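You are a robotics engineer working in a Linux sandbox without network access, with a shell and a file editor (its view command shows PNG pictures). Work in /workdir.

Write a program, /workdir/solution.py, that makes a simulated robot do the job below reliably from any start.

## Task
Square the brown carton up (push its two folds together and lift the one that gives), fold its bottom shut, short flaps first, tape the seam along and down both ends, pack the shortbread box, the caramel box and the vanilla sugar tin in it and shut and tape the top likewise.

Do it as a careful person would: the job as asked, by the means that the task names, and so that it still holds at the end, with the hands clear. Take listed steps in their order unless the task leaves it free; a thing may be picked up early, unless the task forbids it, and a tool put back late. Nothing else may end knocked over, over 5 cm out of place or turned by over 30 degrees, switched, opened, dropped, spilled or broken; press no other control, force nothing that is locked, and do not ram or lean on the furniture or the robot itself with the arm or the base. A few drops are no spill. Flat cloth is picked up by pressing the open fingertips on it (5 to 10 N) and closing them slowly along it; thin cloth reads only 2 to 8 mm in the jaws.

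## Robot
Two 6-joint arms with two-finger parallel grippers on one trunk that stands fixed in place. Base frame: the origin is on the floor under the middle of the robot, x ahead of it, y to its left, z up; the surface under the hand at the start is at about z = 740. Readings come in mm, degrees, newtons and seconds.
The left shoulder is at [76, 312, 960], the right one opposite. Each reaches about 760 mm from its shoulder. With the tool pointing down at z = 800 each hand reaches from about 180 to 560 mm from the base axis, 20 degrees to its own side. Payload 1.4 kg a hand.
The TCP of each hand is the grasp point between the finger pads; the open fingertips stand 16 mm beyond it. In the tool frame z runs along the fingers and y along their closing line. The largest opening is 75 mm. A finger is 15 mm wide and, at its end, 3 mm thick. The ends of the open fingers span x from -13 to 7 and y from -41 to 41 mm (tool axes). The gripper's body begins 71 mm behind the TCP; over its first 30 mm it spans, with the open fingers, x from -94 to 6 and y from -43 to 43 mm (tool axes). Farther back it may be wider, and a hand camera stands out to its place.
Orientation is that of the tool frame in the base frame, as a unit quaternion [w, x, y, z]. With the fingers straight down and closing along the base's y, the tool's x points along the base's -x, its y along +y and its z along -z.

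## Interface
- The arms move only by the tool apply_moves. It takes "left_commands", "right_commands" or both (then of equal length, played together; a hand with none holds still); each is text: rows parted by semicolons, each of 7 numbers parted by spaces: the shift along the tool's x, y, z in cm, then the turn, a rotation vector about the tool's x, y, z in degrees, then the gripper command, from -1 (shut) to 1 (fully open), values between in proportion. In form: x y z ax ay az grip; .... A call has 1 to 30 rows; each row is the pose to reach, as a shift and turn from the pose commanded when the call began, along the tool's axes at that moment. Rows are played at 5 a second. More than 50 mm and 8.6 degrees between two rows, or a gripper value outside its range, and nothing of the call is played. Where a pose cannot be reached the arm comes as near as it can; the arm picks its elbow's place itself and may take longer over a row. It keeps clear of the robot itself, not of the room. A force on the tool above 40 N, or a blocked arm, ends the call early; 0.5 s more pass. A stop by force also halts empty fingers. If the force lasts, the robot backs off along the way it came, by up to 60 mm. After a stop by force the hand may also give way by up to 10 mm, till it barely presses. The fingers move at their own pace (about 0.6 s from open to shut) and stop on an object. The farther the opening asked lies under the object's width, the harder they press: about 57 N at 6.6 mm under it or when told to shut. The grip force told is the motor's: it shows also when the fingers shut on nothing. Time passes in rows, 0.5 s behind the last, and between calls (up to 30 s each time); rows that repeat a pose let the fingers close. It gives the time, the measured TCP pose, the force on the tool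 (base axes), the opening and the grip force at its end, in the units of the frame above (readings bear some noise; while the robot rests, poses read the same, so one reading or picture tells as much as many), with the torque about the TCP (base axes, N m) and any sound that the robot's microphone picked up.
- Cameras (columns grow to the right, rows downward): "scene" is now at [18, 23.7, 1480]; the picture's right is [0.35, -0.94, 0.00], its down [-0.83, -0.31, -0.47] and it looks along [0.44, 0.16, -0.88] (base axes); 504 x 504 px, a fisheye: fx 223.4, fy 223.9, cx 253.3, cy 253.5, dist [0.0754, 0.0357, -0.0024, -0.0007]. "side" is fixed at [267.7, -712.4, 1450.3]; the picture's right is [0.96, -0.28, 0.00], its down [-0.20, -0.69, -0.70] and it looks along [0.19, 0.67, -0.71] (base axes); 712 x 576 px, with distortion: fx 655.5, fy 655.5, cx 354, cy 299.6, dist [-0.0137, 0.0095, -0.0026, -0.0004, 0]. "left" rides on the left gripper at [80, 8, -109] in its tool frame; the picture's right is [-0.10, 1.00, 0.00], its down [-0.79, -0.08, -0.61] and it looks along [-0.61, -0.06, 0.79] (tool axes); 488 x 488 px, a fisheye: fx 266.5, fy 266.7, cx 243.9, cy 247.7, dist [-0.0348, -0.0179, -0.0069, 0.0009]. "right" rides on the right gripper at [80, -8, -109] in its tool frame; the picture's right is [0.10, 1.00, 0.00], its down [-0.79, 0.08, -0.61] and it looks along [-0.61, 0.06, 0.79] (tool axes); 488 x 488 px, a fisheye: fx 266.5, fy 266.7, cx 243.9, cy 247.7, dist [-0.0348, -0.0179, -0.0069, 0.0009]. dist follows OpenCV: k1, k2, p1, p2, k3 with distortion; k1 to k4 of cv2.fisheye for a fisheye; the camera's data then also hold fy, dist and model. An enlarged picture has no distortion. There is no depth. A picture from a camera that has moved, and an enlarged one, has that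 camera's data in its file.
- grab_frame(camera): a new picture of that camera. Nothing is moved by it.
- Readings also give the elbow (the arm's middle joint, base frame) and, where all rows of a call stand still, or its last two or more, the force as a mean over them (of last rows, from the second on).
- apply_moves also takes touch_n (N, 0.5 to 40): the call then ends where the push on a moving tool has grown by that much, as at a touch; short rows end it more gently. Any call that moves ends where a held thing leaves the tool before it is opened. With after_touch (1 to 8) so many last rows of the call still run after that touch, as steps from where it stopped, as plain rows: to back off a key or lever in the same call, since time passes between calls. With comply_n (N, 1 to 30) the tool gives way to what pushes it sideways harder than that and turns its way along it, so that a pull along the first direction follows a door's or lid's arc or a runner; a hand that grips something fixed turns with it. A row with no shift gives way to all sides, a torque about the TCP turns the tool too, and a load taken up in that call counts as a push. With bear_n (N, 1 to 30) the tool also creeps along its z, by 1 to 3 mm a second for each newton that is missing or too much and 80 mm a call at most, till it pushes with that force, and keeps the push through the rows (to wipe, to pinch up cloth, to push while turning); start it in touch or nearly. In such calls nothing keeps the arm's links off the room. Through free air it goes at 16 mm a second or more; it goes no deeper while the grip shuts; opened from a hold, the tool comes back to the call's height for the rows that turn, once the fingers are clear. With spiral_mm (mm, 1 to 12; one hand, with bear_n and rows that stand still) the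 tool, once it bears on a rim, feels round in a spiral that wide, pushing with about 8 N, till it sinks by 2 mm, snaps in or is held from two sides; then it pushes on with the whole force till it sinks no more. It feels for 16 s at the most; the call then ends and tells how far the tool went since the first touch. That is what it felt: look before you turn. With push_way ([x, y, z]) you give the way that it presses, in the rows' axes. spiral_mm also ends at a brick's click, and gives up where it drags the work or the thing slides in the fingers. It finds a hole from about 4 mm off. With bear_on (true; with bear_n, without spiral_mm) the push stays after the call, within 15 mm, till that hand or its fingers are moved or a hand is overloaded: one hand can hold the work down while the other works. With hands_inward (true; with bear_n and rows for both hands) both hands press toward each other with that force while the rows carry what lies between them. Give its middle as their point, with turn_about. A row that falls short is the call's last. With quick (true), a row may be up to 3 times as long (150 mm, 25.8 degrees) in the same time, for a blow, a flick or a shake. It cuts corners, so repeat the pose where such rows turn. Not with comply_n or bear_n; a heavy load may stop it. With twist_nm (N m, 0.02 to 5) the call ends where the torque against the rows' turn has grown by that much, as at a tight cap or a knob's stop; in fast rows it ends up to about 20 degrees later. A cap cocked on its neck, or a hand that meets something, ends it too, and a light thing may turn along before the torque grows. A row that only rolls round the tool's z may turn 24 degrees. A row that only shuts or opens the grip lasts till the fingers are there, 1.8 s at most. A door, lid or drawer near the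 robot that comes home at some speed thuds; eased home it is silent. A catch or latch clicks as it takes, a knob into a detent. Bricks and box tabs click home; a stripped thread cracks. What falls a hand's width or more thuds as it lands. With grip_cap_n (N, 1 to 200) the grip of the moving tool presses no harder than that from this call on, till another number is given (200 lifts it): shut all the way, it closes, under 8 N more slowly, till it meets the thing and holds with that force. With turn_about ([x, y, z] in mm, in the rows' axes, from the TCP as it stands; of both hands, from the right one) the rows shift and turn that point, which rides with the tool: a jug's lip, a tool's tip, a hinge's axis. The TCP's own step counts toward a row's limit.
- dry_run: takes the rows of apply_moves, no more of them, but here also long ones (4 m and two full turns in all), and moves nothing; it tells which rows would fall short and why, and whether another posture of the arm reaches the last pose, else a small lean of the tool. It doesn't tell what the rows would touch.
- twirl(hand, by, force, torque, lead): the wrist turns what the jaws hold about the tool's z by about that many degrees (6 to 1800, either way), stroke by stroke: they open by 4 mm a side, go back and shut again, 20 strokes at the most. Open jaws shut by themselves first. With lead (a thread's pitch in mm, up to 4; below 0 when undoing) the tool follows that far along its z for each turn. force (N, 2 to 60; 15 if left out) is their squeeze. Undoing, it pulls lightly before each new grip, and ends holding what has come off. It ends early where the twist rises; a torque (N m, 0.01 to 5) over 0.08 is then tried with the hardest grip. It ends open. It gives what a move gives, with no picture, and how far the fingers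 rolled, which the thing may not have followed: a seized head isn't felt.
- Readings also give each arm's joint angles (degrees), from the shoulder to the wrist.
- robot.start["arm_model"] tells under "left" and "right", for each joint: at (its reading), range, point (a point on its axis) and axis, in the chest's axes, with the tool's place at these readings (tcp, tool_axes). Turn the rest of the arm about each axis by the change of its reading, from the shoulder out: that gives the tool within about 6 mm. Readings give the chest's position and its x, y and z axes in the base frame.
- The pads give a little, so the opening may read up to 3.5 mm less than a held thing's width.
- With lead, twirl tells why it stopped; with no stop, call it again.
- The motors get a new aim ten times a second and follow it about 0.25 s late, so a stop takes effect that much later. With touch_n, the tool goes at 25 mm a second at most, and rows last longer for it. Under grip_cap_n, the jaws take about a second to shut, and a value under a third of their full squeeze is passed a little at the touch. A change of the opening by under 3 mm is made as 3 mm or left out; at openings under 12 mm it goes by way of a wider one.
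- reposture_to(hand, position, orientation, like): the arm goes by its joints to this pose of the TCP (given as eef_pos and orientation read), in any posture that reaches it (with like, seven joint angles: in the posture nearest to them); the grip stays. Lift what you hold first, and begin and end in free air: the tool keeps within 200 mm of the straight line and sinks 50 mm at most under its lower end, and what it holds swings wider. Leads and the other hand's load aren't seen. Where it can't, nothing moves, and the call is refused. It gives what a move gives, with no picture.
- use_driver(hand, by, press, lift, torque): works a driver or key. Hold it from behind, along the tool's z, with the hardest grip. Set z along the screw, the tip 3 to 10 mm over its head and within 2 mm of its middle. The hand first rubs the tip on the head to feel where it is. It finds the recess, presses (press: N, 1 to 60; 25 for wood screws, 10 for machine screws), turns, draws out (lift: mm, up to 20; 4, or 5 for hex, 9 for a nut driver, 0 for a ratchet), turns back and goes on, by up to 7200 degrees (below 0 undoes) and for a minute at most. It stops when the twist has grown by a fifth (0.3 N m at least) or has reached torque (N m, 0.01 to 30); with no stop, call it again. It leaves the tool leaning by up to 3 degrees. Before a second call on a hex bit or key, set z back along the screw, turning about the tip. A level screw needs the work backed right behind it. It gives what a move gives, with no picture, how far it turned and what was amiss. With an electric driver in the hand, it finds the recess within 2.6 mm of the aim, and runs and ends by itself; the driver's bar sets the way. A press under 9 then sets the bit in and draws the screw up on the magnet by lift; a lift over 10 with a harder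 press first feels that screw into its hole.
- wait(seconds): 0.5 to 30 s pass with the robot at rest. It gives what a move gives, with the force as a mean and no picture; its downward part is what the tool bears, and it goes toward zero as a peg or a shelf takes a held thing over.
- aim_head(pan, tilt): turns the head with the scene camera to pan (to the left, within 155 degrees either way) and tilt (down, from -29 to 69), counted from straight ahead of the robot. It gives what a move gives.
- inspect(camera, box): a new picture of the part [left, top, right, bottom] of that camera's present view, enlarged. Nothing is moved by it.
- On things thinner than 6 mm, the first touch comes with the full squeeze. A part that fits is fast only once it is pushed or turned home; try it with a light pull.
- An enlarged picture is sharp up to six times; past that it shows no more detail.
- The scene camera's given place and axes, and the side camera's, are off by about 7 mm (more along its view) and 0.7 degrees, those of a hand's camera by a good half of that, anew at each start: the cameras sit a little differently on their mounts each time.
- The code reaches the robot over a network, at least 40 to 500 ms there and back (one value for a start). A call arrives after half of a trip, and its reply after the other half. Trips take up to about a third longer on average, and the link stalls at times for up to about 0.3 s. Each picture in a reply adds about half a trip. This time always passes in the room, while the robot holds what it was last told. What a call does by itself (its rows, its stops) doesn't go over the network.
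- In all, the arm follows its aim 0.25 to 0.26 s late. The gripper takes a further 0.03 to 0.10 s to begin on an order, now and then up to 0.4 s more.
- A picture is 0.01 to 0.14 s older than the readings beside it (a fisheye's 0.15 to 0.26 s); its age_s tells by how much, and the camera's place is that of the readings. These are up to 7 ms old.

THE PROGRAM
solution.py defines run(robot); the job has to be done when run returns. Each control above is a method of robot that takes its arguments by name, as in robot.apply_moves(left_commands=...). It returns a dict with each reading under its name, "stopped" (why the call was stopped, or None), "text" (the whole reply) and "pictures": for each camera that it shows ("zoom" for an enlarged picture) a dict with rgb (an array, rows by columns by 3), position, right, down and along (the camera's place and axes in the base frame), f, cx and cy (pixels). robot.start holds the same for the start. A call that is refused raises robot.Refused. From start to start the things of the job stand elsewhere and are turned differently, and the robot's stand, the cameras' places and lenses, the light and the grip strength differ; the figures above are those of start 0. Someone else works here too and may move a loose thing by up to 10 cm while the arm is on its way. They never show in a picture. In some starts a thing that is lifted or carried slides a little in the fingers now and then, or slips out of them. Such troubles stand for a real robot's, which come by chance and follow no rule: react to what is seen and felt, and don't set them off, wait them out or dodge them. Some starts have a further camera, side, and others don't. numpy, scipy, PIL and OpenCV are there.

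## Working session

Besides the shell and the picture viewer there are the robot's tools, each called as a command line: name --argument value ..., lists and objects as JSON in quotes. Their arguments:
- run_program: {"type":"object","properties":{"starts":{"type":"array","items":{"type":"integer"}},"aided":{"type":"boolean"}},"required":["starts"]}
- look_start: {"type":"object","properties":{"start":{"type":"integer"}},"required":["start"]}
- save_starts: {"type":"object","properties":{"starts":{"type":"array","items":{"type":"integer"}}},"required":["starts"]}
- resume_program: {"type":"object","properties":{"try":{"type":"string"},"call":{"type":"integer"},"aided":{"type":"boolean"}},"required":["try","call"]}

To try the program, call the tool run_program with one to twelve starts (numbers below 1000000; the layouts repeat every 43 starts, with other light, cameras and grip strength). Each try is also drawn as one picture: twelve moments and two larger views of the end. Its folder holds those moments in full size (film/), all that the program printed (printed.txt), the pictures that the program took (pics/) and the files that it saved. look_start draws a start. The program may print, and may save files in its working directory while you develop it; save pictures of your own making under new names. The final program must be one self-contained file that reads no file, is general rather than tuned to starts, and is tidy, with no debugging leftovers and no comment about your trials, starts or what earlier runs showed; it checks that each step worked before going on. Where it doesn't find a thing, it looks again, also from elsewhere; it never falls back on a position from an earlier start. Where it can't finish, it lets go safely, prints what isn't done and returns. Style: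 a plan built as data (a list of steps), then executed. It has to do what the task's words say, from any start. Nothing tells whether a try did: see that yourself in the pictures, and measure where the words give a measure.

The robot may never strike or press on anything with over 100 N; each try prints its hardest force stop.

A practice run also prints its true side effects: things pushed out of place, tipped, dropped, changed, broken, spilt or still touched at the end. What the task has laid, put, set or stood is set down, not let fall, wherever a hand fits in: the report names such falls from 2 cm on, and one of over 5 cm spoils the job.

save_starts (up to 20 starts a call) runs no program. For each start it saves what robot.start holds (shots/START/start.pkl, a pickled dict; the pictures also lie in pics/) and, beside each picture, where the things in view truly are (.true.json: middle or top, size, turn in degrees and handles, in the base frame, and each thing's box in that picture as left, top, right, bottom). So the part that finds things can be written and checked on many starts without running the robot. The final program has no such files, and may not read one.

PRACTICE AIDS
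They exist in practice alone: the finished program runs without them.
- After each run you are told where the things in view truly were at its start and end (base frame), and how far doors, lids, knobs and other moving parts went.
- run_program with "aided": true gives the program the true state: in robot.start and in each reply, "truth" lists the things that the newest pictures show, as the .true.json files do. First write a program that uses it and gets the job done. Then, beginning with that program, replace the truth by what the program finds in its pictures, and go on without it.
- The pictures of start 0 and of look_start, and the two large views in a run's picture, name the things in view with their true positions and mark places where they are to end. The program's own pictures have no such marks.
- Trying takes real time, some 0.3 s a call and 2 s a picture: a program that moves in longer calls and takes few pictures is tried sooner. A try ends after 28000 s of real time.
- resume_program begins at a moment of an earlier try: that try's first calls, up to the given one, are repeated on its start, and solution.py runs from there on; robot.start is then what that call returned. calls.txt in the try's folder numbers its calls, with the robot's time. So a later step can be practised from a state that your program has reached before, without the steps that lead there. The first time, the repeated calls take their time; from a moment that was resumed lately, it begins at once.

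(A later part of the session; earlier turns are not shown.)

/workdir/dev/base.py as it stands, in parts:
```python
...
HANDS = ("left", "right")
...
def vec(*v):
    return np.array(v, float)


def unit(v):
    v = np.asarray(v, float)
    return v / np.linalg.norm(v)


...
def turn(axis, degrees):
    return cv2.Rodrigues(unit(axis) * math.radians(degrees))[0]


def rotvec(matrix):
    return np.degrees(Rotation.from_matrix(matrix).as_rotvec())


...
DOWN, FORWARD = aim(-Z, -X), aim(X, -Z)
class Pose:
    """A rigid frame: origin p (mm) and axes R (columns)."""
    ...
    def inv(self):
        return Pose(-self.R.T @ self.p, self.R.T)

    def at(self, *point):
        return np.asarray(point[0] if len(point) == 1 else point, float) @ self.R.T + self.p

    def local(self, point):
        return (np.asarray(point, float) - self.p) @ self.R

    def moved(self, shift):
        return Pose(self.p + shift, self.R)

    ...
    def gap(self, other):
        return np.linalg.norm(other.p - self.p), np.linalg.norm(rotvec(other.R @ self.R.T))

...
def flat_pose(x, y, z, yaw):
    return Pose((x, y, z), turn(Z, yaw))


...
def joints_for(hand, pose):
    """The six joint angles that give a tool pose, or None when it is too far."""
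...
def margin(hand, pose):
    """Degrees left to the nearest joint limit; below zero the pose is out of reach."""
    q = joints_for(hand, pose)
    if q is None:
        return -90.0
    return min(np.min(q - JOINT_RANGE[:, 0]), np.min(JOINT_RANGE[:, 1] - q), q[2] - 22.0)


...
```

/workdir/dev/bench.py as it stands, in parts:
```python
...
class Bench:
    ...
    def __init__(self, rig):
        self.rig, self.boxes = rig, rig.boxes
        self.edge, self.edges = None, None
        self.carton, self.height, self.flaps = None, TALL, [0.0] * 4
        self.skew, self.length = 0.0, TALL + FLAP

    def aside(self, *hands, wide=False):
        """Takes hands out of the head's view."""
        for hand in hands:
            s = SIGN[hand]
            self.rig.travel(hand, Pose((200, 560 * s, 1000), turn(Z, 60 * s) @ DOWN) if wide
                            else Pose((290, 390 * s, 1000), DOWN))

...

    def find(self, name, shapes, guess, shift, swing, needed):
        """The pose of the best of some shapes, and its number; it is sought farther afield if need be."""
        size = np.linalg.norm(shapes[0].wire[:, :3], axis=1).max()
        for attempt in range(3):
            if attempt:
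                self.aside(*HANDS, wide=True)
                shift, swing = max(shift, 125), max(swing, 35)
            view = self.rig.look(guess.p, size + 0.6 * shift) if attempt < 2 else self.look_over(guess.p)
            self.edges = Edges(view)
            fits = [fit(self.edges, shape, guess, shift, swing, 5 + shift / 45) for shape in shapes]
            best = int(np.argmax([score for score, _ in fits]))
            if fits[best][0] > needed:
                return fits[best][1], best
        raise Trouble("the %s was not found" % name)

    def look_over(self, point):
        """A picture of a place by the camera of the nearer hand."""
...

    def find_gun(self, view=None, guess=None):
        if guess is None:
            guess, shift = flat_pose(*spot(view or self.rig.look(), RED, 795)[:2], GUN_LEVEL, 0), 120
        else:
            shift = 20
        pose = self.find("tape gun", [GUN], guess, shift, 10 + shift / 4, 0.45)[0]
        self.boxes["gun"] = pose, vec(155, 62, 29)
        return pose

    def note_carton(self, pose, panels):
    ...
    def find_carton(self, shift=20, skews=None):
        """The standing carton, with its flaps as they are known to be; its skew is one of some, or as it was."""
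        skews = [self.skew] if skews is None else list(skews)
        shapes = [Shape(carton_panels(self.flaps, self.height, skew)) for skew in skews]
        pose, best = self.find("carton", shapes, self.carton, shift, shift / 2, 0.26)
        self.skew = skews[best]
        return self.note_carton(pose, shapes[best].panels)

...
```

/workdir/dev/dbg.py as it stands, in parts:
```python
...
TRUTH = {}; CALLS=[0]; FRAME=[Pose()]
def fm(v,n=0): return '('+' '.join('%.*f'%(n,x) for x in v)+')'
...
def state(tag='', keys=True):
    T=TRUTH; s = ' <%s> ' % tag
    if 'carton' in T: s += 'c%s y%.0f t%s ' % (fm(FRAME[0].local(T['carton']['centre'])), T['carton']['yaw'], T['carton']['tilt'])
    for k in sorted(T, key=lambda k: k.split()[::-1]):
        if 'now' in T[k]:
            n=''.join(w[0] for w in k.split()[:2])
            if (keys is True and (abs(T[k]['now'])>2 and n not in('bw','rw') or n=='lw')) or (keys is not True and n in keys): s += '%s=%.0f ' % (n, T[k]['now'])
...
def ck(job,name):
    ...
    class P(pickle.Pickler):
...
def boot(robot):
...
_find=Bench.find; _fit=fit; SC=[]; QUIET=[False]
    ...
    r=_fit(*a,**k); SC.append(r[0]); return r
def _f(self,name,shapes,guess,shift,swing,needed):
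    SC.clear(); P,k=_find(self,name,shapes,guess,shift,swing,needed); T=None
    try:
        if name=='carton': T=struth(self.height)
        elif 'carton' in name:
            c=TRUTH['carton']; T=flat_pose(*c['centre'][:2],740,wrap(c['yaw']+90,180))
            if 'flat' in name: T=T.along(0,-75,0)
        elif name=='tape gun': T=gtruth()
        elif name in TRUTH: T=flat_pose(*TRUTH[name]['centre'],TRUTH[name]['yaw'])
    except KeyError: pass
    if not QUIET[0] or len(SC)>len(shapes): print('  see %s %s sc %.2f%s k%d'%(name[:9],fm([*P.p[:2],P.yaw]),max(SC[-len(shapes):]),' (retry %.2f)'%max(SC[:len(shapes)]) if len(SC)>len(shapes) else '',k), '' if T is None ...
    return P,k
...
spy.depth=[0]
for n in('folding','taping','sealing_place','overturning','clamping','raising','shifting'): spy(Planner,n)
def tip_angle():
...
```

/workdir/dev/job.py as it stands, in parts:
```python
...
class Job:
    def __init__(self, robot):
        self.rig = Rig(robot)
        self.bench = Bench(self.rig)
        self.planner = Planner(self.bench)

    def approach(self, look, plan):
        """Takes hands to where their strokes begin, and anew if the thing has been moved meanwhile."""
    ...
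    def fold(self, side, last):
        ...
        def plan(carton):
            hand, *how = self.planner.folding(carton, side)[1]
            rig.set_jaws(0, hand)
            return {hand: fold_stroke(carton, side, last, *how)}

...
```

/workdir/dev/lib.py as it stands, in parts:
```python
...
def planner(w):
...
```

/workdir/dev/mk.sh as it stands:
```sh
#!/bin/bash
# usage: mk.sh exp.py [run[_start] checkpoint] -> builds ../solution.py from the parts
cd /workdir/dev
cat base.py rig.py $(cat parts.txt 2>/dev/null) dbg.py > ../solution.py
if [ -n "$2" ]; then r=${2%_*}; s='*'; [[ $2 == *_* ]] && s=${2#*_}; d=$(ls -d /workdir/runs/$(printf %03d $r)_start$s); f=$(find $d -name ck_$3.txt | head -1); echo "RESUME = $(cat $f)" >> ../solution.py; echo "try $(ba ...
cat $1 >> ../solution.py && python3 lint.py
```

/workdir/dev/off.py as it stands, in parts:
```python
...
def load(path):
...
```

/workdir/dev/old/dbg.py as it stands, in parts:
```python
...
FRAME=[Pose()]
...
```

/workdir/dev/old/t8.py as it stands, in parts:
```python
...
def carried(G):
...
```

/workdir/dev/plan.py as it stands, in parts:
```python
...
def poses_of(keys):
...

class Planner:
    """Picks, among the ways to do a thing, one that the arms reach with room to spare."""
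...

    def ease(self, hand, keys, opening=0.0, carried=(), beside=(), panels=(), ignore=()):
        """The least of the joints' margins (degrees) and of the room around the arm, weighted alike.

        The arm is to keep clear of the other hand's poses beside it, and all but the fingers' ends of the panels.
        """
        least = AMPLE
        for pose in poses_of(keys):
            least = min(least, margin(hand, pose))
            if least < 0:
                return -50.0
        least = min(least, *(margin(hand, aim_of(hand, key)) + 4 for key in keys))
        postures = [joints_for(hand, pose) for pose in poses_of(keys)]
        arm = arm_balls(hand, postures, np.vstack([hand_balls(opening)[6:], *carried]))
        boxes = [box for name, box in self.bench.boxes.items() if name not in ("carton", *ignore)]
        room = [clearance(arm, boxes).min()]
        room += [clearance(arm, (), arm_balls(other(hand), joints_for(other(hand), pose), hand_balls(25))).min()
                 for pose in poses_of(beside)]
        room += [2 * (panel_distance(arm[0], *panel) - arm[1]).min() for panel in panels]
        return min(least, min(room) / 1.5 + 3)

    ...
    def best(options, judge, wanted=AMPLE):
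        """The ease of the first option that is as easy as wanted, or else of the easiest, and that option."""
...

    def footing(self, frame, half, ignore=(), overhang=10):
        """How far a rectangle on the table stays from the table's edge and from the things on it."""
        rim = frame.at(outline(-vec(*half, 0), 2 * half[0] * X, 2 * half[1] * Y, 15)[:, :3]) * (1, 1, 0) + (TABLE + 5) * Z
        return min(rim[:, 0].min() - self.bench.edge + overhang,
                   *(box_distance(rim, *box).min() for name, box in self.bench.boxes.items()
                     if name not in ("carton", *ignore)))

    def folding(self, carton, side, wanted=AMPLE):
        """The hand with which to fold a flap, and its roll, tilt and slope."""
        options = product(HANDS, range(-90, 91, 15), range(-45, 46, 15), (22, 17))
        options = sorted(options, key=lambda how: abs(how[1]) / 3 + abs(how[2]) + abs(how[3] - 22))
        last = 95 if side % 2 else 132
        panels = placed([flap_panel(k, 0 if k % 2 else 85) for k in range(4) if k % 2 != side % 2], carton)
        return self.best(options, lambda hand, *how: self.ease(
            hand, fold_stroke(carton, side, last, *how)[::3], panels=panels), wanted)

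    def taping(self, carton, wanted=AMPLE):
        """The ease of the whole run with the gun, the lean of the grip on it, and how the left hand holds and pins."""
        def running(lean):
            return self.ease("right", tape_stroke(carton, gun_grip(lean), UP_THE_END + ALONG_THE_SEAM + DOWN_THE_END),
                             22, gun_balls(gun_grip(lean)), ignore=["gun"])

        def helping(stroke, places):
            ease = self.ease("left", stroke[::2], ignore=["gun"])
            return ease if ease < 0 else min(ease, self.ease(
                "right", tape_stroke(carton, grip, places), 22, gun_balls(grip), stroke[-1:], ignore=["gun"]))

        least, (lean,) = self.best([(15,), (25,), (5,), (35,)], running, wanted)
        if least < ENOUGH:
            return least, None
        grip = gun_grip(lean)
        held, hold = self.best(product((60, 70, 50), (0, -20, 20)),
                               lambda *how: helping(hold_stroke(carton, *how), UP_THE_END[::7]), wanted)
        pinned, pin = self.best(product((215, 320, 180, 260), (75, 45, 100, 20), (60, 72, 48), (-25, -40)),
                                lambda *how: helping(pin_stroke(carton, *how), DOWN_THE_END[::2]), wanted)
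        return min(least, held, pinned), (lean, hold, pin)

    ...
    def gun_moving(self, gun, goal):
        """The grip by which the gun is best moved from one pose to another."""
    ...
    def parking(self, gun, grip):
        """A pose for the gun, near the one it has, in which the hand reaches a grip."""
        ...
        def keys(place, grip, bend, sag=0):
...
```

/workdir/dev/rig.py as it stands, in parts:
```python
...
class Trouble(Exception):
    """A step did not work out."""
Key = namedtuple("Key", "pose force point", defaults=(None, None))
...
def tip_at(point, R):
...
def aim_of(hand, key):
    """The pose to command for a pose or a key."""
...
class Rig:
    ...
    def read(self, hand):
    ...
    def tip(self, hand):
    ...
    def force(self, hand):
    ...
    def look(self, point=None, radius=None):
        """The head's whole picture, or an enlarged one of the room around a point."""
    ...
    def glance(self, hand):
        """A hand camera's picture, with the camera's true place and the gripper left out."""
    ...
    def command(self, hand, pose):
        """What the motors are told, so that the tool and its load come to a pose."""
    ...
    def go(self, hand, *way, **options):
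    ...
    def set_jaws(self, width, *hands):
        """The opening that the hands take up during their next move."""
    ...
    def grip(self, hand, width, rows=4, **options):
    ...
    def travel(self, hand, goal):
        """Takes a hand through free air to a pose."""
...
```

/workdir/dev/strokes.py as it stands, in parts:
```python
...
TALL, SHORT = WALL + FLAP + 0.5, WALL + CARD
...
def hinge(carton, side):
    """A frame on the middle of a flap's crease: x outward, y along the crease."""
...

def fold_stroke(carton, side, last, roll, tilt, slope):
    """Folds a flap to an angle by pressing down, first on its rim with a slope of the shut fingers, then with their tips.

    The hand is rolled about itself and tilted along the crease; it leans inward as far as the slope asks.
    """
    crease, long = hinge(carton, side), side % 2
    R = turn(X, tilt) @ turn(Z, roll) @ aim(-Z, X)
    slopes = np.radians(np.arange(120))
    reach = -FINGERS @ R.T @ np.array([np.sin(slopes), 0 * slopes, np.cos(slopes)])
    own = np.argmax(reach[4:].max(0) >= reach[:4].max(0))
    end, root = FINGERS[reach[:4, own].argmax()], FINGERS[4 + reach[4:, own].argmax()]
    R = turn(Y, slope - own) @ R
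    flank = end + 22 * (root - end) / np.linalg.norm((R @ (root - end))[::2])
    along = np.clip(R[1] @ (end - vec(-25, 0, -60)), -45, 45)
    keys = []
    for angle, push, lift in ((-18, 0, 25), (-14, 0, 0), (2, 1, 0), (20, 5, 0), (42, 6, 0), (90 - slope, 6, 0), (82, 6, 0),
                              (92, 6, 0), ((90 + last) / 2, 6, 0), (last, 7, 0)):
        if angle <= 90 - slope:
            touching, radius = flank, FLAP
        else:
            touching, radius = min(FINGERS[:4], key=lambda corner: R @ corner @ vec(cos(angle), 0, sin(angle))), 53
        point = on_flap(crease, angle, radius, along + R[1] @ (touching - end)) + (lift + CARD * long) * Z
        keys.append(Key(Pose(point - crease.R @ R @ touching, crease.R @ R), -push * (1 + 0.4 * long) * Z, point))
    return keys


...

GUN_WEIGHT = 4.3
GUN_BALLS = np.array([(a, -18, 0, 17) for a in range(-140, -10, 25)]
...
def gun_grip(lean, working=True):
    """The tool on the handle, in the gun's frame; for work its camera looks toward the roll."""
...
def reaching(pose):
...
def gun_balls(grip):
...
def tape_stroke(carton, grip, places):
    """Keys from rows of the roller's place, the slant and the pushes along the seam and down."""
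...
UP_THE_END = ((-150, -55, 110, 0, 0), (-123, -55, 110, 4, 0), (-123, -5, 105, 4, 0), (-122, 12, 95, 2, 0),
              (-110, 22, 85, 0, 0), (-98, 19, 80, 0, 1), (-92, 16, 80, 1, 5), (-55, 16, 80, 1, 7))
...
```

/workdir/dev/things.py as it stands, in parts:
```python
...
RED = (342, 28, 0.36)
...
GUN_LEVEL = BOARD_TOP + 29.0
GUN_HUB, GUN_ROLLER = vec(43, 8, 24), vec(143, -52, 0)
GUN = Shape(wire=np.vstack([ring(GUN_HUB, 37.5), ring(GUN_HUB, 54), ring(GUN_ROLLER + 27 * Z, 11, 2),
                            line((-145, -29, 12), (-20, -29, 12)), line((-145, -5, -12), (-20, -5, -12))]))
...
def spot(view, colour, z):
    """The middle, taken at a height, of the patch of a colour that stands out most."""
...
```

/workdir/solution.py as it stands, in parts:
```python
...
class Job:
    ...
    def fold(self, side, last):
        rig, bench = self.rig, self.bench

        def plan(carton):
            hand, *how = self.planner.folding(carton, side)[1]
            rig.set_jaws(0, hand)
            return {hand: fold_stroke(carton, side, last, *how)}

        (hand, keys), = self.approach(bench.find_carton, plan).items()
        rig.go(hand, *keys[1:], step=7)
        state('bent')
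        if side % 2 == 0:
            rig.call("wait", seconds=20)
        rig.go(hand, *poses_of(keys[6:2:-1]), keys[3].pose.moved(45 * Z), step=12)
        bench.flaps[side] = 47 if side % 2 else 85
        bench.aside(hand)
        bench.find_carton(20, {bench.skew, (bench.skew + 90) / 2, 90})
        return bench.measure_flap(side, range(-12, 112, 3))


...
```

```bash
cd /workdir/dev; python3 - <<'E'
s=open('plan.py').read()
s=s.replace("beside=(), panels=(), ignore=()):","beside=(), panels=(), ignore=(\"carton\",)):")
s=s.replace('if name not in ("carton", *ignore)]','if name not in ignore]')
s=s.replace("def footing(self, frame, half, ignore=(), overhang=10):","def footing(self, frame, half, ignore=(\"carton\",), overhang=10):")
s=s.replace('''for name, box in self.bench.boxes.items()
                     if name not in ("carton", *ignore)))''','''for name, box in self.bench.boxes.items() if name not in ignore))''')
s=s.replace('22, gun_balls(gun_grip(lean)), ignore=["gun"])','22, gun_balls(gun_grip(lean)), ignore=both)')
s=s.replace('stroke[::2], ignore=["gun"])','stroke[::2], ignore=both)').replace('stroke[-1:], ignore=["gun"]))','stroke[-1:], ignore=both))')
s=s.replace('''        least, (lean,) = self.best([(15,)''','''        both = "carton", "gun"
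        least, (lean,) = self.best([(15,)''')
open('plan.py','w').write(s)

s=open('bench.py').read()
s=s.replace('''    def find(self, name, shapes, guess, shift, swing, needed):
        """The pose of the best of some shapes, and its number; it is sought farther afield if need be."""
        size = np.linalg.norm(shapes[0].wire[:, :3], axis=1).max()
        for attempt in range(3):
            if attempt:
                self.aside(*HANDS, wide=True)
                shift, swing = max(shift, 125), max(swing, 35)
            view = self.rig.look(guess.p, size + 0.6 * shift) if attempt < 2 else self.look_over(guess.p)
''','''    def find(self, name, shapes, guess, shift, swing, needed, hand=None):
        """The pose of the best of some shapes, and its number; it is sought farther afield if need be.

        The first look is the head's, or that of a hand over the thing.
        """
        size = np.linalg.norm(shapes[0].wire[:, :3], axis=1).max()
        for attempt in range(3):
            if attempt:
                self.aside(*HANDS, wide=True)
                shift, swing = max(shift, 125), max(swing, 35)
            if hand and not attempt:
                view = self.rig.glance(hand)
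            else:
                view = self.rig.look(guess.p, size + 0.6 * shift) if attempt < 2 else self.look_over(guess.p)
''')
s=s.replace('''    def find_gun(self, view=None, guess=None):
        if guess is None:
            guess, shift = flat_pose(*spot(view or self.rig.look(), RED, 795)[:2], GUN_LEVEL, 0), 120
        else:
            shift = 20
        pose = self.find("tape gun", [GUN], guess, shift, 10 + shift / 4, 0.45)[0]
        self.boxes["gun"] = pose, vec(155, 62, 29)
        return pose
''','''    def note_gun(self, pose):
        self.gun, self.boxes["gun"] = pose, (pose, vec(155, 62, 29))
        return pose

    def find_gun(self, view=None, hand=None):
        guess, shift = (flat_pose(*spot(view, RED, 795)[:2], GUN_LEVEL, 0), 120) if view else (self.gun, 20)
        return self.note_gun(self.find("tape gun", [GUN], guess, shift, 10 + shift / 4, 0.45, hand)[0])
''')
s=s.replace("self.edge, self.edges = None, None","self.edge, self.edges, self.gun = None, None, None")
open('bench.py','w').write(s)

s=open('job.py').read()
s=s.replace('''        self.planner = Planner(self.bench)
''','''        self.planner = Planner(self.bench)
        self.grip, self.gun_home = None, None
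''')
s+='''
    def take_gun(self, grip):
        """Takes the gun by its handle and lifts it."""
        rig, bench = self.rig, self.bench
        rig.set_jaws(55, "right")
        for attempt in range(4):
            expected = bench.gun
            rig.travel("right", reaching(expected * grip)[0])
            if np.all(np.array(expected.gap(bench.find_gun(hand="right"))) < (12, 8)):
                break
        else:
            raise Trouble("the tape gun does not stay in its place")
        self.gun_home = self.gun_home or bench.gun
        rig.go("right", *reaching(bench.gun * grip), step=12, hold=1)
        if not 15 < rig.grip("right", 0, 5, grip_cap_n=200) < 30:
            raise Trouble("the tape gun's handle is not between the fingers")
        del bench.boxes["gun"]
        self.hold_gun(grip)
        rig.go("right", rig.sent["right"].moved(40 * Z), step=10)

    def hold_gun(self, grip):
        self.grip = grip
        self.rig.carried["right"], self.rig.load["right"] = gun_balls(grip)[0], (GUN_WEIGHT, grip.local(GUN_CENTRE))

    def lay_gun(self, place, grip):
        rig = self.rig
        rig.go("right", (place * grip).moved(40 * Z), step=12)
        rig.go("right", (place * grip).moved(6 * Z), step=6)
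        self.grip, rig.carried["right"], rig.load["right"] = None, np.zeros((0, 4)), None
        rig.go("right", place * grip, step=3, hold=1)
        rig.grip("right", 55)
        rig.go("right", reaching(place * grip)[0], step=12)
        self.bench.note_gun(place)

    def move_gun(self, place):
        (grip,) = self.planner.gun_moving(self.bench.gun, place)[1]
        self.take_gun(grip)
        self.lay_gun(place, grip)
'''
open('job.py','w').write(s)
s=open('strokes.py').read()
s=s.replace("GUN_WEIGHT = 4.3","GUN_WEIGHT, GUN_CENTRE = 4.3, vec(35, 0, 0)")
open('strokes.py','w').write(s)
s=open('dbg.py').read()
s=s.replace("def _f(self,name,shapes,guess,shift,swing,needed):\n    SC.clear(); P,k=_find(self,name,shapes,guess,shift,swing,needed)","def _f(self,name,shapes,guess,shift,swing,needed,hand=None):\n    SC.clear(); P,k=_find(self,name,shapes,guess,shift,swing,needed,hand)")
s=s.replace("'raising','shifting')","'raising','shifting','parking')")
s+='''
def gun_err(job):
    """true gun in the frame of the believed gun: centre shift, dip and yaw of the handle"""
    g=TRUTH['red tape gun']; P=job.rig.pose('right')*job.grip.inv()
    c=P.local(g['centre']); h=unit(P.local(g['handles'][0])-c); h0=unit((-93,-17,0))
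    R=Rotation.align_vectors([h],[h0])[0].as_matrix()
    return 'dc%s rot%s droller%s'%(fm(c),fm(rotvec(R)),fm(Pose(c,R).at(GUN_ROLLER)-GUN_ROLLER))
'''
open('dbg.py','w').write(s)
E
cat > e.py <<'E'
def run(robot):
    job=boot(robot); rig,b,P=job.rig,job.bench,job.planner; b.gun=b.boxes['gun'][0]
    C=b.find_carton(); FRAME[0]=C; QUIET[0]=True
    for side,last in ((0,132),(2,132),(1,95),(3,95)):
        print('rest',job.fold(side,last),b.skew); state('after')
    QUIET[0]=False
    ck(job,'folded')
    C=b.find_carton(); FRAME[0]=C
    lean,hold,pin=P.taping(C)[1]; G=gun_grip(lean)
    job.move_gun(P.parking(b.find_gun(),G)[1][0]); b.aside('right'); b.find_gun()
    job.take_gun(G); rig.glance('right'); print(gun_err(job))
    rig.travel('right',tape_stroke(C,G,UP_THE_END)[0].pose); rig.glance('right'); print(gun_err(job)); rig.look(); 
    job.how=lean,hold,pin
    ck(job,'gun')
E
./mk.sh e.py 68 stood
```

```text
try 068_start0 call 132
built
```

resume_program --try "068_start0" --call 132 --aided true

```text
start 0: the program crashed; ended at 434 s after 24 calls; force stops 0; side effects: parcel front bottom is still touched; picture: runs/072_start0/film.png
truly, at the start (base frame, mm): brown carton middle [430.0, -99.0, 742.0], turned -92.0 degrees; shortbread box middle [607.0, 149.0, 769.0], turned 58.0 degrees; brown carton inside top [385.0, -97.0, 818.0], turned -92.0 degrees; caramel box middle [517.0, 203.0, 766.0], turned 62.0 degrees; vanilla sugar tin middle [431.0, 266.0, 768.0], turned 66.0 degrees; brown carton front bottom flap middle [341.0, -95.0, 742.0], turned to 0.0 degrees (shut 90.0, open 0.0); brown carton left bottom flap middle [346.0, -60.0, 748.0], turned to 0.0 degrees (shut 90.0, open 0.0); brown carton back bottom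 flap middle [334.0, -245.0, 751.0], turned to 0.0 degrees (shut 90.0, open 0.0); brown carton left wall middle [431.0, -64.0, 748.0], turned to 2.0 degrees (shut 90.0, open 0.0); brown carton right bottom flap middle [337.0, -280.0, 744.0], turned to -0.0 degrees (shut 90.0, open 0.0); brown carton back wall middle [423.0, -249.0, 751.0], turned to 178.0 degrees (shut 90.0, open 0.0); brown carton right wall middle [421.0, -284.0, 744.0], turned to 2.0 degrees (shut 90.0, open 0.0); brown carton left top flap middle [516.0, -67.0, 748.0], turned to 0.0 degrees (shut 90.0, open 0.0); brown carton front top flap middle [518.0, -103.0, 742.0], turned to 0.0 degrees (shut 90.0, open 0.0); brown carton back top flap middle [512.0, -252.0, 751.0], turned to 0.0 degrees (shut 90.0, open 0.0); brown carton right top flap middle [506.0, -287.0, 744.0], turned to -0.0 degrees (shut 90.0, open 0.0)
truly, at the end (base frame, mm): brown carton middle [389.0, -194.0, 866.0], turned -71.0 degrees; shortbread box middle [607.0, 149.0, 769.0], turned 58.0 degrees; brown carton inside top [461.0, -169.0, 911.0], turned -71.0 degrees; caramel box middle [517.0, 203.0, 766.0], turned 62.0 degrees; vanilla sugar tin middle [431.0, 266.0, 768.0], turned 66.0 degrees; brown carton front bottom flap middle [389.0, -194.0, 955.0], turned to 1.0 degrees (shut 90.0, open 0.0); brown carton right bottom flap middle [486.0, -240.0, 927.0], turned to 68.3 degrees (shut 90.0, open 0.0); brown carton left bottom flap middle [433.0, -87.0, 941.0], turned to 44.4 degrees (shut 90.0, open 0.0); brown carton right wall middle [498.0, -273.0, 866.0], turned to 90.7 degrees (shut 90.0, open 0.0); brown carton back bottom flap middle [539.0, -139.0, 955.0], turned to -9.4 degrees (shut 90.0, open 0.0);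 brown carton left wall middle [424.0, -62.0, 866.0], turned to 90.7 degrees (shut 90.0, open 0.0); brown carton back wall middle [533.0, -141.0, 866.0], turned to 89.3 degrees (shut 90.0, open 0.0); brown carton front top flap middle [388.0, -195.0, 778.0], turned to -0.9 degrees (shut 90.0, open 0.0); brown carton right top flap middle [498.0, -273.0, 782.0], turned to 0.0 degrees (shut 90.0, open 0.0); brown carton left top flap middle [424.0, -62.0, 782.0], turned to 0.0 degrees (shut 90.0, open 0.0); brown carton back top flap middle [532.0, -142.0, 778.0], turned to 1.1 degrees (shut 90.0, open 0.0)
truly, parts that move: brown carton front bottom flap turns from 90 (shut) to 0 (open) degrees: 0 at the start, -1.5 to 1 on the way, 1 at the end; brown carton left bottom flap turns from 90 (shut) to 0 (open) degrees: 0 at the start, 0 to 76.5 on the way, 44.4 at the end; brown carton back bottom flap turns from 90 (shut) to 0 (open) degrees: 0 at the start, -9.4 to 0 on the way, -9.4 at the end; brown carton left wall turns from 90 (shut) to 0 (open) degrees: 2 at the start, 2 to 90.7 on the way, 90.7 at the end; brown carton right bottom flap turns from 90 (shut) to 0 (open) degrees: -0 at the start, -0 to 114 on the way, 68.3 at the end; brown carton back wall turns from 90 (shut) to 0 (open) degrees: 178 at the start, 89.3 to 178 on the way, 89.3 at the end; brown carton right wall turns from 90 (shut) to 0 (open) degrees: 2 at the start, 2 to 90.7 on the way, 90.7 at the end; brown carton left top flap turns from 90 (shut) to 0 (open) degrees: 0 at the start, 0 to 0 on the way, 0 at the end
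  see carton (421 -162 116) sc 0.35 k0 
 <bent> c(-4 83 -50) y-69 t90 bb=-7 lb=76 lw=87 
rest 45 86.0
 <after> c(-21 87 -50) y-69 t90 bb=-7 lb=44 lw=86 
 <bent> c(-0 74 -50) y-69 t90 bb=-9 lb=44 rb=91 bt=8 ft=-2 lw=88 
rest 69 86.0
 <after> c(4 85 -50) y-70 t90 bb=-9 lb=44 rb=68 lw=88 
   !stop 156 stopped in row 30 (left hand): the arm was blocked (hand on something 
        L(-58 70 73) F(-0 1 1) R(-146 216 67) F(1 -0 -0) <> c(-15 42 -50) y-71 t90 bb=-9 lb=44 rb=68 lw=91 
Traceback (most recent call last):
  File "solution.py", line 1852, in run
    print('rest',job.fold(side,last),b.skew); state('after')
                 ~~~~~~~~^^^^^^^^^^^
  File "solution.py", line 1691, in fold
    rig.go(hand, *keys[1:], step=7)
    ~~~~~~^^^^^^^^^^^^^^^^^^^^^^^^^
  File "solution.py", line 462, in go
    return self.move({hand: way}, **options)
           ~~~~~~~~~^^^^^^^^^^^^^^^^^^^^^^^^
  File "solution.py", line 458, in move
    raise Trouble("a move was stopped: %s" % stopped)
<run_path>.Trouble: a move was stopped: stopped in row 30 (left hand): the arm was blocked (hand on something outside); the commanded pose is now the measured one
```

```bash
cd /workdir/dev; cat >> dbg.py <<'E'
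def trace_fold(job,side,keys,hand,n=2):
    rig=job.rig; C=job.bench.carton; H=hinge(C,side); out=[]
    name={0:'left',1:'front',2:'right',3:'back'}
    if job.bench.height!=TALL: name={0:'right',1:'front',2:'left',3:'back'}
    name=name[side]+(' bottom flap' if job.bench.height==TALL else ' top flap')
    c0=vec(*TRUTH['carton']['centre'])
    for k in keys[1:]:
        rig.go(hand,k,step=7); rig.look()
        print('   want%s tip%s F%s flap %.0f slid%s'%(fm(H.local(k.pose.at(0,0,16))),fm(H.local(rig.tip(hand))),fm(rig.force(hand)@H.R),TRUTH[name]['now'],fm((TRUTH['carton']['centre']-c0)@H.R)))
E
cat > e.py <<'E'
def run(robot):
    job=boot(robot); rig,b=job.rig,job.bench; QUIET[0]=True
    for side in (0,2):
        C=b.find_carton(60); FRAME[0]=C
        hand,*how=job.planner.folding(C,side)[1]; print(side,hand,how); rig.set_jaws(0,hand); keys=fold_stroke(C,side,132,*how)
        rig.travel(hand,keys[0].pose)
        trace_fold(job,side,keys,hand)
        rig.go(hand, *poses_of(keys[7:3:-1]), keys[4].pose.moved(45 * Z), step=12); b.aside(hand); b.flaps[side]=45
E
./mk.sh e.py 68 stood
```

```text
try 068_start0 call 132
built
```

resume_program --try "068_start0" --call 132 --aided true

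```text
start 0: the program ran to its end; ended at 390 s after 46 calls; force stops 0; side effects: none; picture: runs/073_start0/film.png
truly, at the start (base frame, mm): brown carton middle [430.0, -99.0, 742.0], turned -92.0 degrees; shortbread box middle [607.0, 149.0, 769.0], turned 58.0 degrees; brown carton inside top [385.0, -97.0, 818.0], turned -92.0 degrees; caramel box middle [517.0, 203.0, 766.0], turned 62.0 degrees; vanilla sugar tin middle [431.0, 266.0, 768.0], turned 66.0 degrees; brown carton front bottom flap middle [341.0, -95.0, 742.0], turned to 0.0 degrees (shut 90.0, open 0.0); brown carton left bottom flap middle [346.0, -60.0, 748.0], turned to 0.0 degrees (shut 90.0, open 0.0); brown carton back bottom flap middle [334.0, -245.0, 751.0], turned to 0.0 degrees (shut 90.0, open 0.0); brown carton left wall middle [431.0, -64.0, 748.0], turned to 2.0 degrees (shut 90.0, open 0.0); brown carton right bottom flap middle [337.0, -280.0, 744.0], turned to -0.0 degrees (shut 90.0, open 0.0); brown carton back wall middle [423.0, -249.0, 751.0], turned to 178.0 degrees (shut 90.0, open 0.0); brown carton right wall middle [421.0, -284.0, 744.0], turned to 2.0 degrees (shut 90.0, open 0.0); brown carton left top flap middle [516.0, -67.0, 748.0], turned to 0.0 degrees (shut 90.0, open 0.0); brown carton front top flap middle [518.0, -103.0, 742.0], turned to 0.0 degrees (shut 90.0, open 0.0); brown carton back top flap middle [512.0, -252.0, 751.0], turned to 0.0 degrees (shut 90.0, open 0.0); brown carton right top flap middle [506.0, -287.0, 744.0], turned to -0.0 degrees (shut 90.0, open 0.0)
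truly, at the end (base frame, mm): brown carton middle [334.0, -160.0, 866.0], turned -69.0 degrees; shortbread box middle [607.0, 149.0, 769.0], turned 58.0 degrees; brown carton inside top [406.0, -132.0, 911.0], turned -69.0 degrees; caramel box middle [517.0, 203.0, 766.0], turned 62.0 degrees; vanilla sugar tin middle [431.0, 266.0, 768.0], turned 66.0 degrees; brown carton front bottom flap middle [333.0, -160.0, 955.0], turned to -1.5 degrees (shut 90.0, open 0.0); brown carton right bottom flap middle [436.0, -204.0, 923.0], turned to 74.5 degrees (shut 90.0, open 0.0); brown carton right wall middle [448.0, -239.0, 866.0], turned to 87.4 degrees (shut 90.0, open 0.0); brown carton right top flap middle [448.0, -239.0, 782.0], turned to 0.0 degrees (shut 90.0, open 0.0); brown carton front top flap middle [335.0, -160.0, 778.0], turned to 0.2 degrees (shut 90.0, open 0.0); brown carton left bottom flap middle [378.0, -64.0, 929.0], turned to 65.8 degrees (shut 90.0, open 0.0); brown carton back bottom flap middle [484.0, -108.0, 955.0], turned to -7.4 degrees (shut 90.0, open 0.0); red tape gun middle [486.0, -567.0, 778.0], turned -7.0 degrees; brown carton back wall middle [480.0, -110.0, 866.0], turned to 92.6 degrees (shut 90.0, open 0.0); tape board middle [497.0, -571.0, 744.0], turned -102.0 degrees; brown carton left wall middle [367.0, -31.0, 866.0], turned to 87.4 degrees (shut 90.0, open 0.0)
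truly, parts that move: brown carton front bottom flap turns from 90 (shut) to 0 (open) degrees: 0 at the start, -1.5 to 0.1 on the way, -1.5 at the end; brown carton left bottom flap turns from 90 (shut) to 0 (open) degrees: 0 at the start, 0 to 141.8 on the way, 65.8 at the end; brown carton back bottom flap turns from 90 (shut) to 0 (open) degrees: 0 at the start, -7.4 to 0 on the way, -7.4 at the end; brown carton left wall turns from 90 (shut) to 0 (open) degrees: 2 at the start, 2 to 87.5 on the way, 87.4 at the end; brown carton right bottom flap turns from 90 (shut) to 0 (open) degrees: -0 at the start, -0 to 140.9 on the way, 74.5 at the end; brown carton back wall turns from 90 (shut) to 0 (open) degrees: 178 at the start, 92.5 to 178 on the way, 92.6 at the end; brown carton right wall turns from 90 (shut) to 0 (open) degrees: 2 at the start, 2 to 87.5 on the way, 87.4 at the end; brown carton left top flap turns from 90 (shut) to 0 (open) degrees: 0 at the start, 0 to 0 on the way, 0 at the end
0 right [0, -15, 22]
   want(42 -20 67) tip(43 -20 68) F(1 1 0) flap 0 slid(0 0 0)
   want(21 -20 69) tip(22 -17 66) F(0 1 -1) flap 1 slid(0 0 0)
   want(-2 -20 65) tip(4 -16 64) F(1 0 4) flap 9 slid(-5 0 0)
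   want(-26 -20 50) tip(-17 -15 59) F(1 1 6) flap 25 slid(-5 -2 0)
   want(-46 -20 22) tip(-46 -15 17) F(1 1 4) flap 66 slid(-11 3 0)
   want(-49 -20 10) tip(-45 -18 13) F(2 -0 6) flap 68 slid(-11 3 0)
   want(-50 -20 0) tip(-43 -19 8) F(0 1 8) flap 74 slid(-12 4 0)
   want(-46 -20 -17) tip(-43 -18 -13) F(0 0 5) flap 111 slid(-11 4 0)
   want(-46 -20 -37) tip(-51 -17 -43) F(-1 0 5) flap 142 slid(-11 4 0)
  see carton (413 -149 115) sc 0.27 (retry 0.24) k0 err (-1.1 3.9 2.2)
2 right [-15, 15, 22]
   want(43 13 67) tip(43 13 70) F(-0 2 0) flap 0 slid(0 0 0)
   want(22 13 69) tip(24 13 68) F(1 -1 0) flap 2 slid(-2 1 0)
   want(-1 13 65) tip(4 13 66) F(0 2 6) flap 10 slid(-10 0 0)
   want(-26 13 50) tip(-19 15 58) F(1 0 6) flap 29 slid(-11 -0 0)
   want(-45 13 22) tip(-46 12 17) F(2 2 5) flap 64 slid(-23 1 0)
   want(-48 13 10) tip(-41 10 11) F(2 -0 6) flap 69 slid(-23 1 0)
   want(-49 13 0) tip(-40 11 7) F(-0 -1 8) flap 75 slid(-23 1 0)
   want(-55 13 -20) tip(-41 14 2) F(1 -0 12) flap 84 slid(-22 4 0)
   want(-45 13 -37) tip(-44 13 -29) F(2 -1 8) flap 141 slid(-24 3 0)
```

```bash
cd /workdir/dev; python3 - <<'E'
s=open('strokes.py').read()
s=s.replace("def fold_stroke(carton, side, last, roll, tilt, slope):","def fold_stroke(carton, side, first, last, roll, tilt, slope):")
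s=s.replace("Folds a flap to an angle by","Folds a flap from one angle to another by")
s=s.replace("""((-18, 0, 25), (-14, 0, 0), (2, 1, 0), (20, 5, 0), (42, 6, 0), (90 - slope, 6, 0), (82, 6, 0),
                              (92, 6, 0), ((90 + last) / 2, 6, 0), (last, 7, 0)):""","""((first, 0, 25), (first + 2, 12, 0), (max(first + 5, 14), 12, 0), (max(first + 8, 38), 7, 0),
                              (90 - slope, 6, 0), (82, 6, 0), (92, 6, 0), ((90 + last) / 2, 7, 0), (last, 7, 0)):""")
open('strokes.py','w').write(s)
s=open('plan.py').read()
s=s.replace("fold_stroke(carton, side, last, *how)[::3]","fold_stroke(carton, side, -5, last, *how)[::4]")
open('plan.py','w').write(s)
s=open('job.py').read()
s=s.replace("rig.go(hand, *poses_of(keys[7:3:-1]), keys[4].pose.moved(45 * Z), step=12)","rig.go(hand, *poses_of(keys[6:2:-1]), keys[3].pose.moved(45 * Z), step=12)")
s=s.replace("fold_stroke(carton, side, last, *how)","fold_stroke(carton, side, min(bench.flaps[side], 50), last, *how)")
s=s.replace("        rig.go(hand, *keys[1:], step=7)\n        state('bent')","        rig.go(hand, keys[1], step=8, hold=1)\n        rig.go(hand, *keys[2:], step=6)\n        state('bent')")
open('job.py','w').write(s)
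E
cat > e.py <<'E'
def run(robot):
    job=boot(robot); rig,b,P=job.rig,job.bench,job.planner; b.gun=b.boxes['gun'][0]
    C=b.find_carton(); FRAME[0]=C; QUIET[0]=True; print(b.flaps); state()
    for side,last in ((0,132),(2,132),(1,95),(3,95)):
        print('rest',job.fold(side,last),b.skew); state('after')
    QUIET[0]=False
    ck(job,'folded')
    C=b.find_carton(); FRAME[0]=C
    lean,hold,pin=P.taping(C)[1]; G=gun_grip(lean)
    job.move_gun(P.parking(b.find_gun(),G)[1][0]); b.aside('right'); b.find_gun()
    job.take_gun(G); rig.glance('right'); print(gun_err(job))
    rig.travel('right',tape_stroke(C,G,UP_THE_END)[0].pose); rig.glance('right'); print(gun_err(job)); rig.look(); 
    job.how=lean,hold,pin
    ck(job,'gun')
E
./mk.sh e.py 68 stood
```

```text
try 068_start0 call 132
built
```

resume_program --try "068_start0" --call 132 --aided true

```text
start 0: the program crashed; ended at 462 s after 31 calls; force stops 0; side effects: parcel back bottom is still touched; picture: runs/074_start0/film.png
truly, at the start (base frame, mm): brown carton middle [430.0, -99.0, 742.0], turned -92.0 degrees; shortbread box middle [607.0, 149.0, 769.0], turned 58.0 degrees; brown carton inside top [385.0, -97.0, 818.0], turned -92.0 degrees; caramel box middle [517.0, 203.0, 766.0], turned 62.0 degrees; vanilla sugar tin middle [431.0, 266.0, 768.0], turned 66.0 degrees; brown carton front bottom flap middle [341.0, -95.0, 742.0], turned to 0.0 degrees (shut 90.0, open 0.0); brown carton left bottom flap middle [346.0, -60.0, 748.0], turned to 0.0 degrees (shut 90.0, open 0.0); brown carton back bottom flap middle [334.0, -245.0, 751.0], turned to 0.0 degrees (shut 90.0, open 0.0); brown carton left wall middle [431.0, -64.0, 748.0], turned to 2.0 degrees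 (shut 90.0, open 0.0); brown carton right bottom flap middle [337.0, -280.0, 744.0], turned to -0.0 degrees (shut 90.0, open 0.0); brown carton back wall middle [423.0, -249.0, 751.0], turned to 178.0 degrees (shut 90.0, open 0.0); brown carton right wall middle [421.0, -284.0, 744.0], turned to 2.0 degrees (shut 90.0, open 0.0); brown carton left top flap middle [516.0, -67.0, 748.0], turned to 0.0 degrees (shut 90.0, open 0.0); brown carton front top flap middle [518.0, -103.0, 742.0], turned to 0.0 degrees (shut 90.0, open 0.0); brown carton back top flap middle [512.0, -252.0, 751.0], turned to 0.0 degrees (shut 90.0, open 0.0); brown carton right top flap middle [506.0, -287.0, 744.0], turned to -0.0 degrees (shut 90.0, open 0.0)
truly, at the end (base frame, mm): brown carton middle [375.0, -169.0, 866.0], turned -71.0 degrees; shortbread box middle [607.0, 149.0, 769.0], turned 58.0 degrees; brown carton inside top [448.0, -144.0, 911.0], turned -71.0 degrees; caramel box middle [517.0, 203.0, 766.0], turned 62.0 degrees; vanilla sugar tin middle [431.0, 266.0, 768.0], turned 66.0 degrees; brown carton back bottom flap middle [526.0, -114.0, 955.0], turned to -10.9 degrees (shut 90.0, open 0.0); brown carton right bottom flap middle [470.0, -213.0, 915.0], turned to 87.8 degrees (shut 90.0, open 0.0); brown carton back wall middle [519.0, -116.0, 866.0], turned to 88.8 degrees (shut 90.0, open 0.0); brown carton front bottom flap middle [401.0, -160.0, 943.0], turned to 46.4 degrees (shut 90.0, open 0.0); brown carton left bottom flap middle [424.0, -73.0, 916.0], turned to 85.4 degrees (shut 90.0, open 0.0); brown carton right wall middle [483.0, -249.0, 866.0], turned to 91.2 degrees (shut 90.0, open 0.0); brown carton left wall middle [411.0, -37.0, 866.0], turned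 to 91.2 degrees (shut 90.0, open 0.0); brown carton back top flap middle [519.0, -116.0, 778.0], turned to 0.3 degrees (shut 90.0, open 0.0); brown carton right top flap middle [483.0, -249.0, 782.0], turned to 0.0 degrees (shut 90.0, open 0.0); carton leaflet middle [746.0, -187.0, 873.0], turned -81.0 degrees; brown carton left top flap middle [411.0, -37.0, 782.0], turned to 0.0 degrees (shut 90.0, open 0.0)
truly, parts that move: brown carton front bottom flap turns from 90 (shut) to 0 (open) degrees: 0 at the start, -1.5 to 90.3 on the way, 46.4 at the end; brown carton left bottom flap turns from 90 (shut) to 0 (open) degrees: 0 at the start, -1 to 141 on the way, 85.4 at the end; brown carton back bottom flap turns from 90 (shut) to 0 (open) degrees: 0 at the start, -10.9 to 0 on the way, -10.9 at the end; brown carton left wall turns from 90 (shut) to 0 (open) degrees: 2 at the start, 2 to 91.9 on the way, 91.2 at the end; brown carton right bottom flap turns from 90 (shut) to 0 (open) degrees: -0 at the start, -0.9 to 143.9 on the way, 87.8 at the end; brown carton back wall turns from 90 (shut) to 0 (open) degrees: 178 at the start, 88.1 to 178 on the way, 88.8 at the end; brown carton right wall turns from 90 (shut) to 0 (open) degrees: 2 at the start, 2 to 91.9 on the way, 91.2 at the end; brown carton left top flap turns from 90 (shut) to 0 (open) degrees: 0 at the start, 0 to 0 on the way, 0 at the end
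  see carton (421 -162 116) sc 0.35 k0 
[0, 0, 0, -6]
 <> c(9 77 -50) y-64 t90 
 <bent> c(5 82 -50) y-70 t90 bb=-7 lb=141 lw=87 
rest 84 86.0
 <after> c(26 78 -50) y-69 t90 bb=-7 lb=84 lw=87 
 <bent> c(38 75 -50) y-69 t90 bb=-7 lb=99 rb=143 lw=87 
rest 90 86.0
 <after> c(28 74 -50) y-70 t90 bb=-7 lb=84 rb=87 lw=87 
 <bent> c(17 65 -50) y-71 t90 bb=-8 fb=90 lb=90 rb=90 bt=3 lw=92 
rest 45 90
 <after> c(13 53 -50) y-70 t90 bb=-8 fb=47 lb=85 rb=88 bt=2 lw=91 
   !stop 163 stopped in row 21 (right hand): the arm was blocked (hand on something
        L(551 -125 67) F(1 -0 0) R(-31 -131 75) F(-1 1 2) <> c(14 44 -50) y-71 t90 bb=-11 fb=46 lb=85 rb=88 lw=91 
Traceback (most recent call last):
  File "solution.py", line 1862, in run
    print('rest',job.fold(side,last),b.skew); state('after')
                 ~~~~~~~~^^^^^^^^^^^
  File "solution.py", line 1691, in fold
    rig.go(hand, keys[1], step=8, hold=1)
    ~~~~~~^^^^^^^^^^^^^^^^^^^^^^^^^^^^^^^
  File "solution.py", line 462, in go
    return self.move({hand: way}, **options)
           ~~~~~~~~~^^^^^^^^^^^^^^^^^^^^^^^^
  File "solution.py", line 458, in move
    raise Trouble("a move was stopped: %s" % stopped)
<run_path>.Trouble: a move was stopped: stopped in row 21 (right hand): the arm was blocked (hand on something outside); the commanded pose is now the measured one
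```

```bash
cd /workdir/dev; cat > e.py <<'E'
def run(robot):
    job=boot(robot); rig,b,P=job.rig,job.bench,job.planner; QUIET[0]=True
    rig.set_jaws(0,'left'); h='left'
    for pt,R in (((350,60,740),DOWN),((350,60,740),turn(X,-55)@turn(Z,0)@DOWN),((350,60,740),turn(Y,-45)@DOWN)):
        T=tip_at(vec(*pt),R); print(margin(h,T)); rig.travel(h,T.moved(40*Z)); rig.go(h,T.moved(-3*Z),step=6)
        for f in range(8,36,2):
            A=aim_of(h,Key(T,-f*Z)); q=joints_for(h,rig.command(h,A))
            try: rig.go(h,A,step=8,hold=1); st=0
            except Trouble: st=1
            if st or f%4==0: print(f,'gap',fm(A.gap(rig.pose(h))),'dq',fm(q-np.delete(rig.now[h+'_joint angles'],2)),'F',fm(rig.force(h)))
            if st: break
        rig.go(h,T,T.moved(40*Z),step=15)
E
./mk.sh e.py 68 stood
```

```text
try 068_start0 call 132
built
```

resume_program --try "068_start0" --call 132 --aided true

```text
start 0: the program ran to its end; ended at 399 s after 51 calls; force stops 0; side effects: none; picture: runs/075_start0/film.png
truly, at the start (base frame, mm): brown carton middle [430.0, -99.0, 742.0], turned -92.0 degrees; shortbread box middle [607.0, 149.0, 769.0], turned 58.0 degrees; brown carton inside top [385.0, -97.0, 818.0], turned -92.0 degrees; caramel box middle [517.0, 203.0, 766.0], turned 62.0 degrees; vanilla sugar tin middle [431.0, 266.0, 768.0], turned 66.0 degrees; brown carton front bottom flap middle [341.0, -95.0, 742.0], turned to 0.0 degrees (shut 90.0, open 0.0); brown carton left bottom flap middle [346.0, -60.0, 748.0], turned to 0.0 degrees (shut 90.0, open 0.0); brown carton back bottom flap middle [334.0, -245.0, 751.0], turned to 0.0 degrees (shut 90.0, open 0.0); brown carton left wall middle [431.0, -64.0, 748.0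], turned to 2.0 degrees (shut 90.0, open 0.0); brown carton right bottom flap middle [337.0, -280.0, 744.0], turned to -0.0 degrees (shut 90.0, open 0.0); brown carton back wall middle [423.0, -249.0, 751.0], turned to 178.0 degrees (shut 90.0, open 0.0); brown carton right wall middle [421.0, -284.0, 744.0], turned to 2.0 degrees (shut 90.0, open 0.0); brown carton left top flap middle [516.0, -67.0, 748.0], turned to 0.0 degrees (shut 90.0, open 0.0); brown carton front top flap middle [518.0, -103.0, 742.0], turned to 0.0 degrees (shut 90.0, open 0.0); brown carton back top flap middle [512.0, -252.0, 751.0], turned to 0.0 degrees (shut 90.0, open 0.0); brown carton right top flap middle [506.0, -287.0, 744.0], turned to -0.0 degrees (shut 90.0, open 0.0)
truly, at the end (base frame, mm): brown carton middle [347.0, -188.0, 866.0], turned -64.0 degrees; shortbread box middle [607.0, 149.0, 769.0], turned 58.0 degrees; brown carton inside top [416.0, -154.0, 911.0], turned -64.0 degrees; caramel box middle [517.0, 203.0, 766.0], turned 62.0 degrees; vanilla sugar tin middle [431.0, 266.0, 768.0], turned 66.0 degrees; brown carton left top flap middle [370.0, -63.0, 782.0], turned to 0.0 degrees (shut 90.0, open 0.0); brown carton left wall middle [370.0, -63.0, 866.0], turned to 82.4 degrees (shut 90.0, open 0.0); brown carton left bottom flap middle [370.0, -63.0, 951.0], turned to 0.0 degrees (shut 90.0, open 0.0); sweets board middle [517.0, 203.0, 744.0], turned 62.0 degrees; brown carton front top flap middle [347.0, -188.0, 778.0], turned to 1.0 degrees (shut 90.0, open 0.0); brown carton back top flap middle [492.0, -138.0, 778.0], turned to 0.2 degrees (shut 90.0, open 0.0); brown carton back wall middle [492.0, -138.0, 866.0], turned to 97.6 degrees (shut 90.0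, open 0.0); brown carton front bottom flap middle [347.0, -188.0, 955.0], turned to 0.1 degrees (shut 90.0, open 0.0); brown carton back bottom flap middle [496.0, -136.0, 955.0], turned to -7.3 degrees (shut 90.0, open 0.0); brown carton right top flap middle [469.0, -263.0, 782.0], turned to 0.0 degrees (shut 90.0, open 0.0); brown carton right wall middle [469.0, -263.0, 866.0], turned to 82.4 degrees (shut 90.0, open 0.0)
truly, parts that move: brown carton front bottom flap turns from 90 (shut) to 0 (open) degrees: 0 at the start, 0 to 0.1 on the way, 0.1 at the end; brown carton left bottom flap turns from 90 (shut) to 0 (open) degrees: 0 at the start, 0 to 0 on the way, 0 at the end; brown carton back bottom flap turns from 90 (shut) to 0 (open) degrees: 0 at the start, -7.3 to 0 on the way, -7.3 at the end; brown carton left wall turns from 90 (shut) to 0 (open) degrees: 2 at the start, 2 to 82.4 on the way, 82.4 at the end; brown carton right bottom flap turns from 90 (shut) to 0 (open) degrees: -0 at the start, -0 to -0 on the way, 0 at the end; brown carton back wall turns from 90 (shut) to 0 (open) degrees: 178 at the start, 97.6 to 178 on the way, 97.6 at the end; brown carton right wall turns from 90 (shut) to 0 (open) degrees: 2 at the start, 2 to 82.4 on the way, 82.4 at the end; brown carton left top flap turns from 90 (shut) to 0 (open) degrees: 0 at the start, 0 to 0 on the way, 0 at the end
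48.014755302562236
8 gap (17 2) dq (0 2 1 -1 1 0) F (1 -0 8)
12 gap (25 3) dq (0 2 2 -2 1 0) F (-1 0 10)
16 gap (34 3) dq (0 4 2 -3 2 0) F (2 0 15)
20 gap (43 4) dq (0 4 2 -4 2 0) F (1 -0 19)
24 gap (51 5) dq (0 5 3 -4 3 0) F (-0 1 21)
28 gap (60 6) dq (0 7 3 -5 4 0) F (1 -0 26)
32 gap (68 7) dq (0 7 4 -6 4 0) F (-0 0 30)
35.76385999615033
8 gap (31 7) dq (-0 2 1 1 6 -2) F (0 -1 7)
12 gap (46 10) dq (-0 3 1 2 10 -3) F (-0 -1 12)
16 gap (62 14) dq (-0 3 2 2 13 -3) F (0 1 16)
20 gap (78 17) dq (-0 4 2 2 16 -4) F (0 -1 17)
24 gap (93 20) dq (0 5 2 3 19 -5) F (-1 -1 22)
28 gap (107 24) dq (0 6 3 3 22 -6) F (-1 -1 26)
32 gap (121 27) dq (-0 7 3 4 25 -6) F (0 0 30)
38.675977799641004
8 gap (43 8) dq (0 2 1 4 -3 0) F (-1 1 8)
12 gap (63 12) dq (-0 3 2 6 -4 0) F (-2 -0 13)
16 gap (82 16) dq (-0 4 3 8 -6 0) F (-1 1 16)
20 gap (101 20) dq (-0 5 3 10 -7 0) F (-1 2 21)
   ! 176 left hand out of reach, approached as far as the arm can: row 2 (row 2: the arm would meet the robot's body; short by 7.0 mm and 1
   ! 177 left hand out of reach, approached as far as the arm can: row 1 (row 1: the arm would meet the robot's body; short by 5.0 mm and 1
24 gap (121 24) dq (0 6 4 12 -9 0) F (-1 1 21)
   ! 178 left hand out of reach, approached as far as the arm can: row 1 (row 1: the arm would meet the robot's body; short by 5.0 mm and 1
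   ! 179 left hand out of reach, approached as far as the arm can: row 1 (row 1: the arm would meet the robot's body; short by 5.0 mm and 1
28 gap (141 28) dq (0 7 4 14 -10 0) F (-1 2 21)
   ! 180 left hand out of reach, approached as far as the arm can: row 1 (row 1: the arm would meet the robot's body; short by 5.0 mm and 1
   ! 181 left hand out of reach, approached as far as the arm can: row 1 (row 1: the arm would meet the robot's body; short by 5.0 mm and 1
32 gap (161 32) dq (0 8 5 17 -12 0) F (-0 0 22)
   ! 182 left hand out of reach, approached as far as the arm can: row 1 (row 1: the arm would meet the robot's body; short by 5.0 mm and 1
   ! 183 left hand out of reach, approached as far as the arm can: row 1 (row 1: the arm would meet the robot's body; short by 15.0 mm and
```

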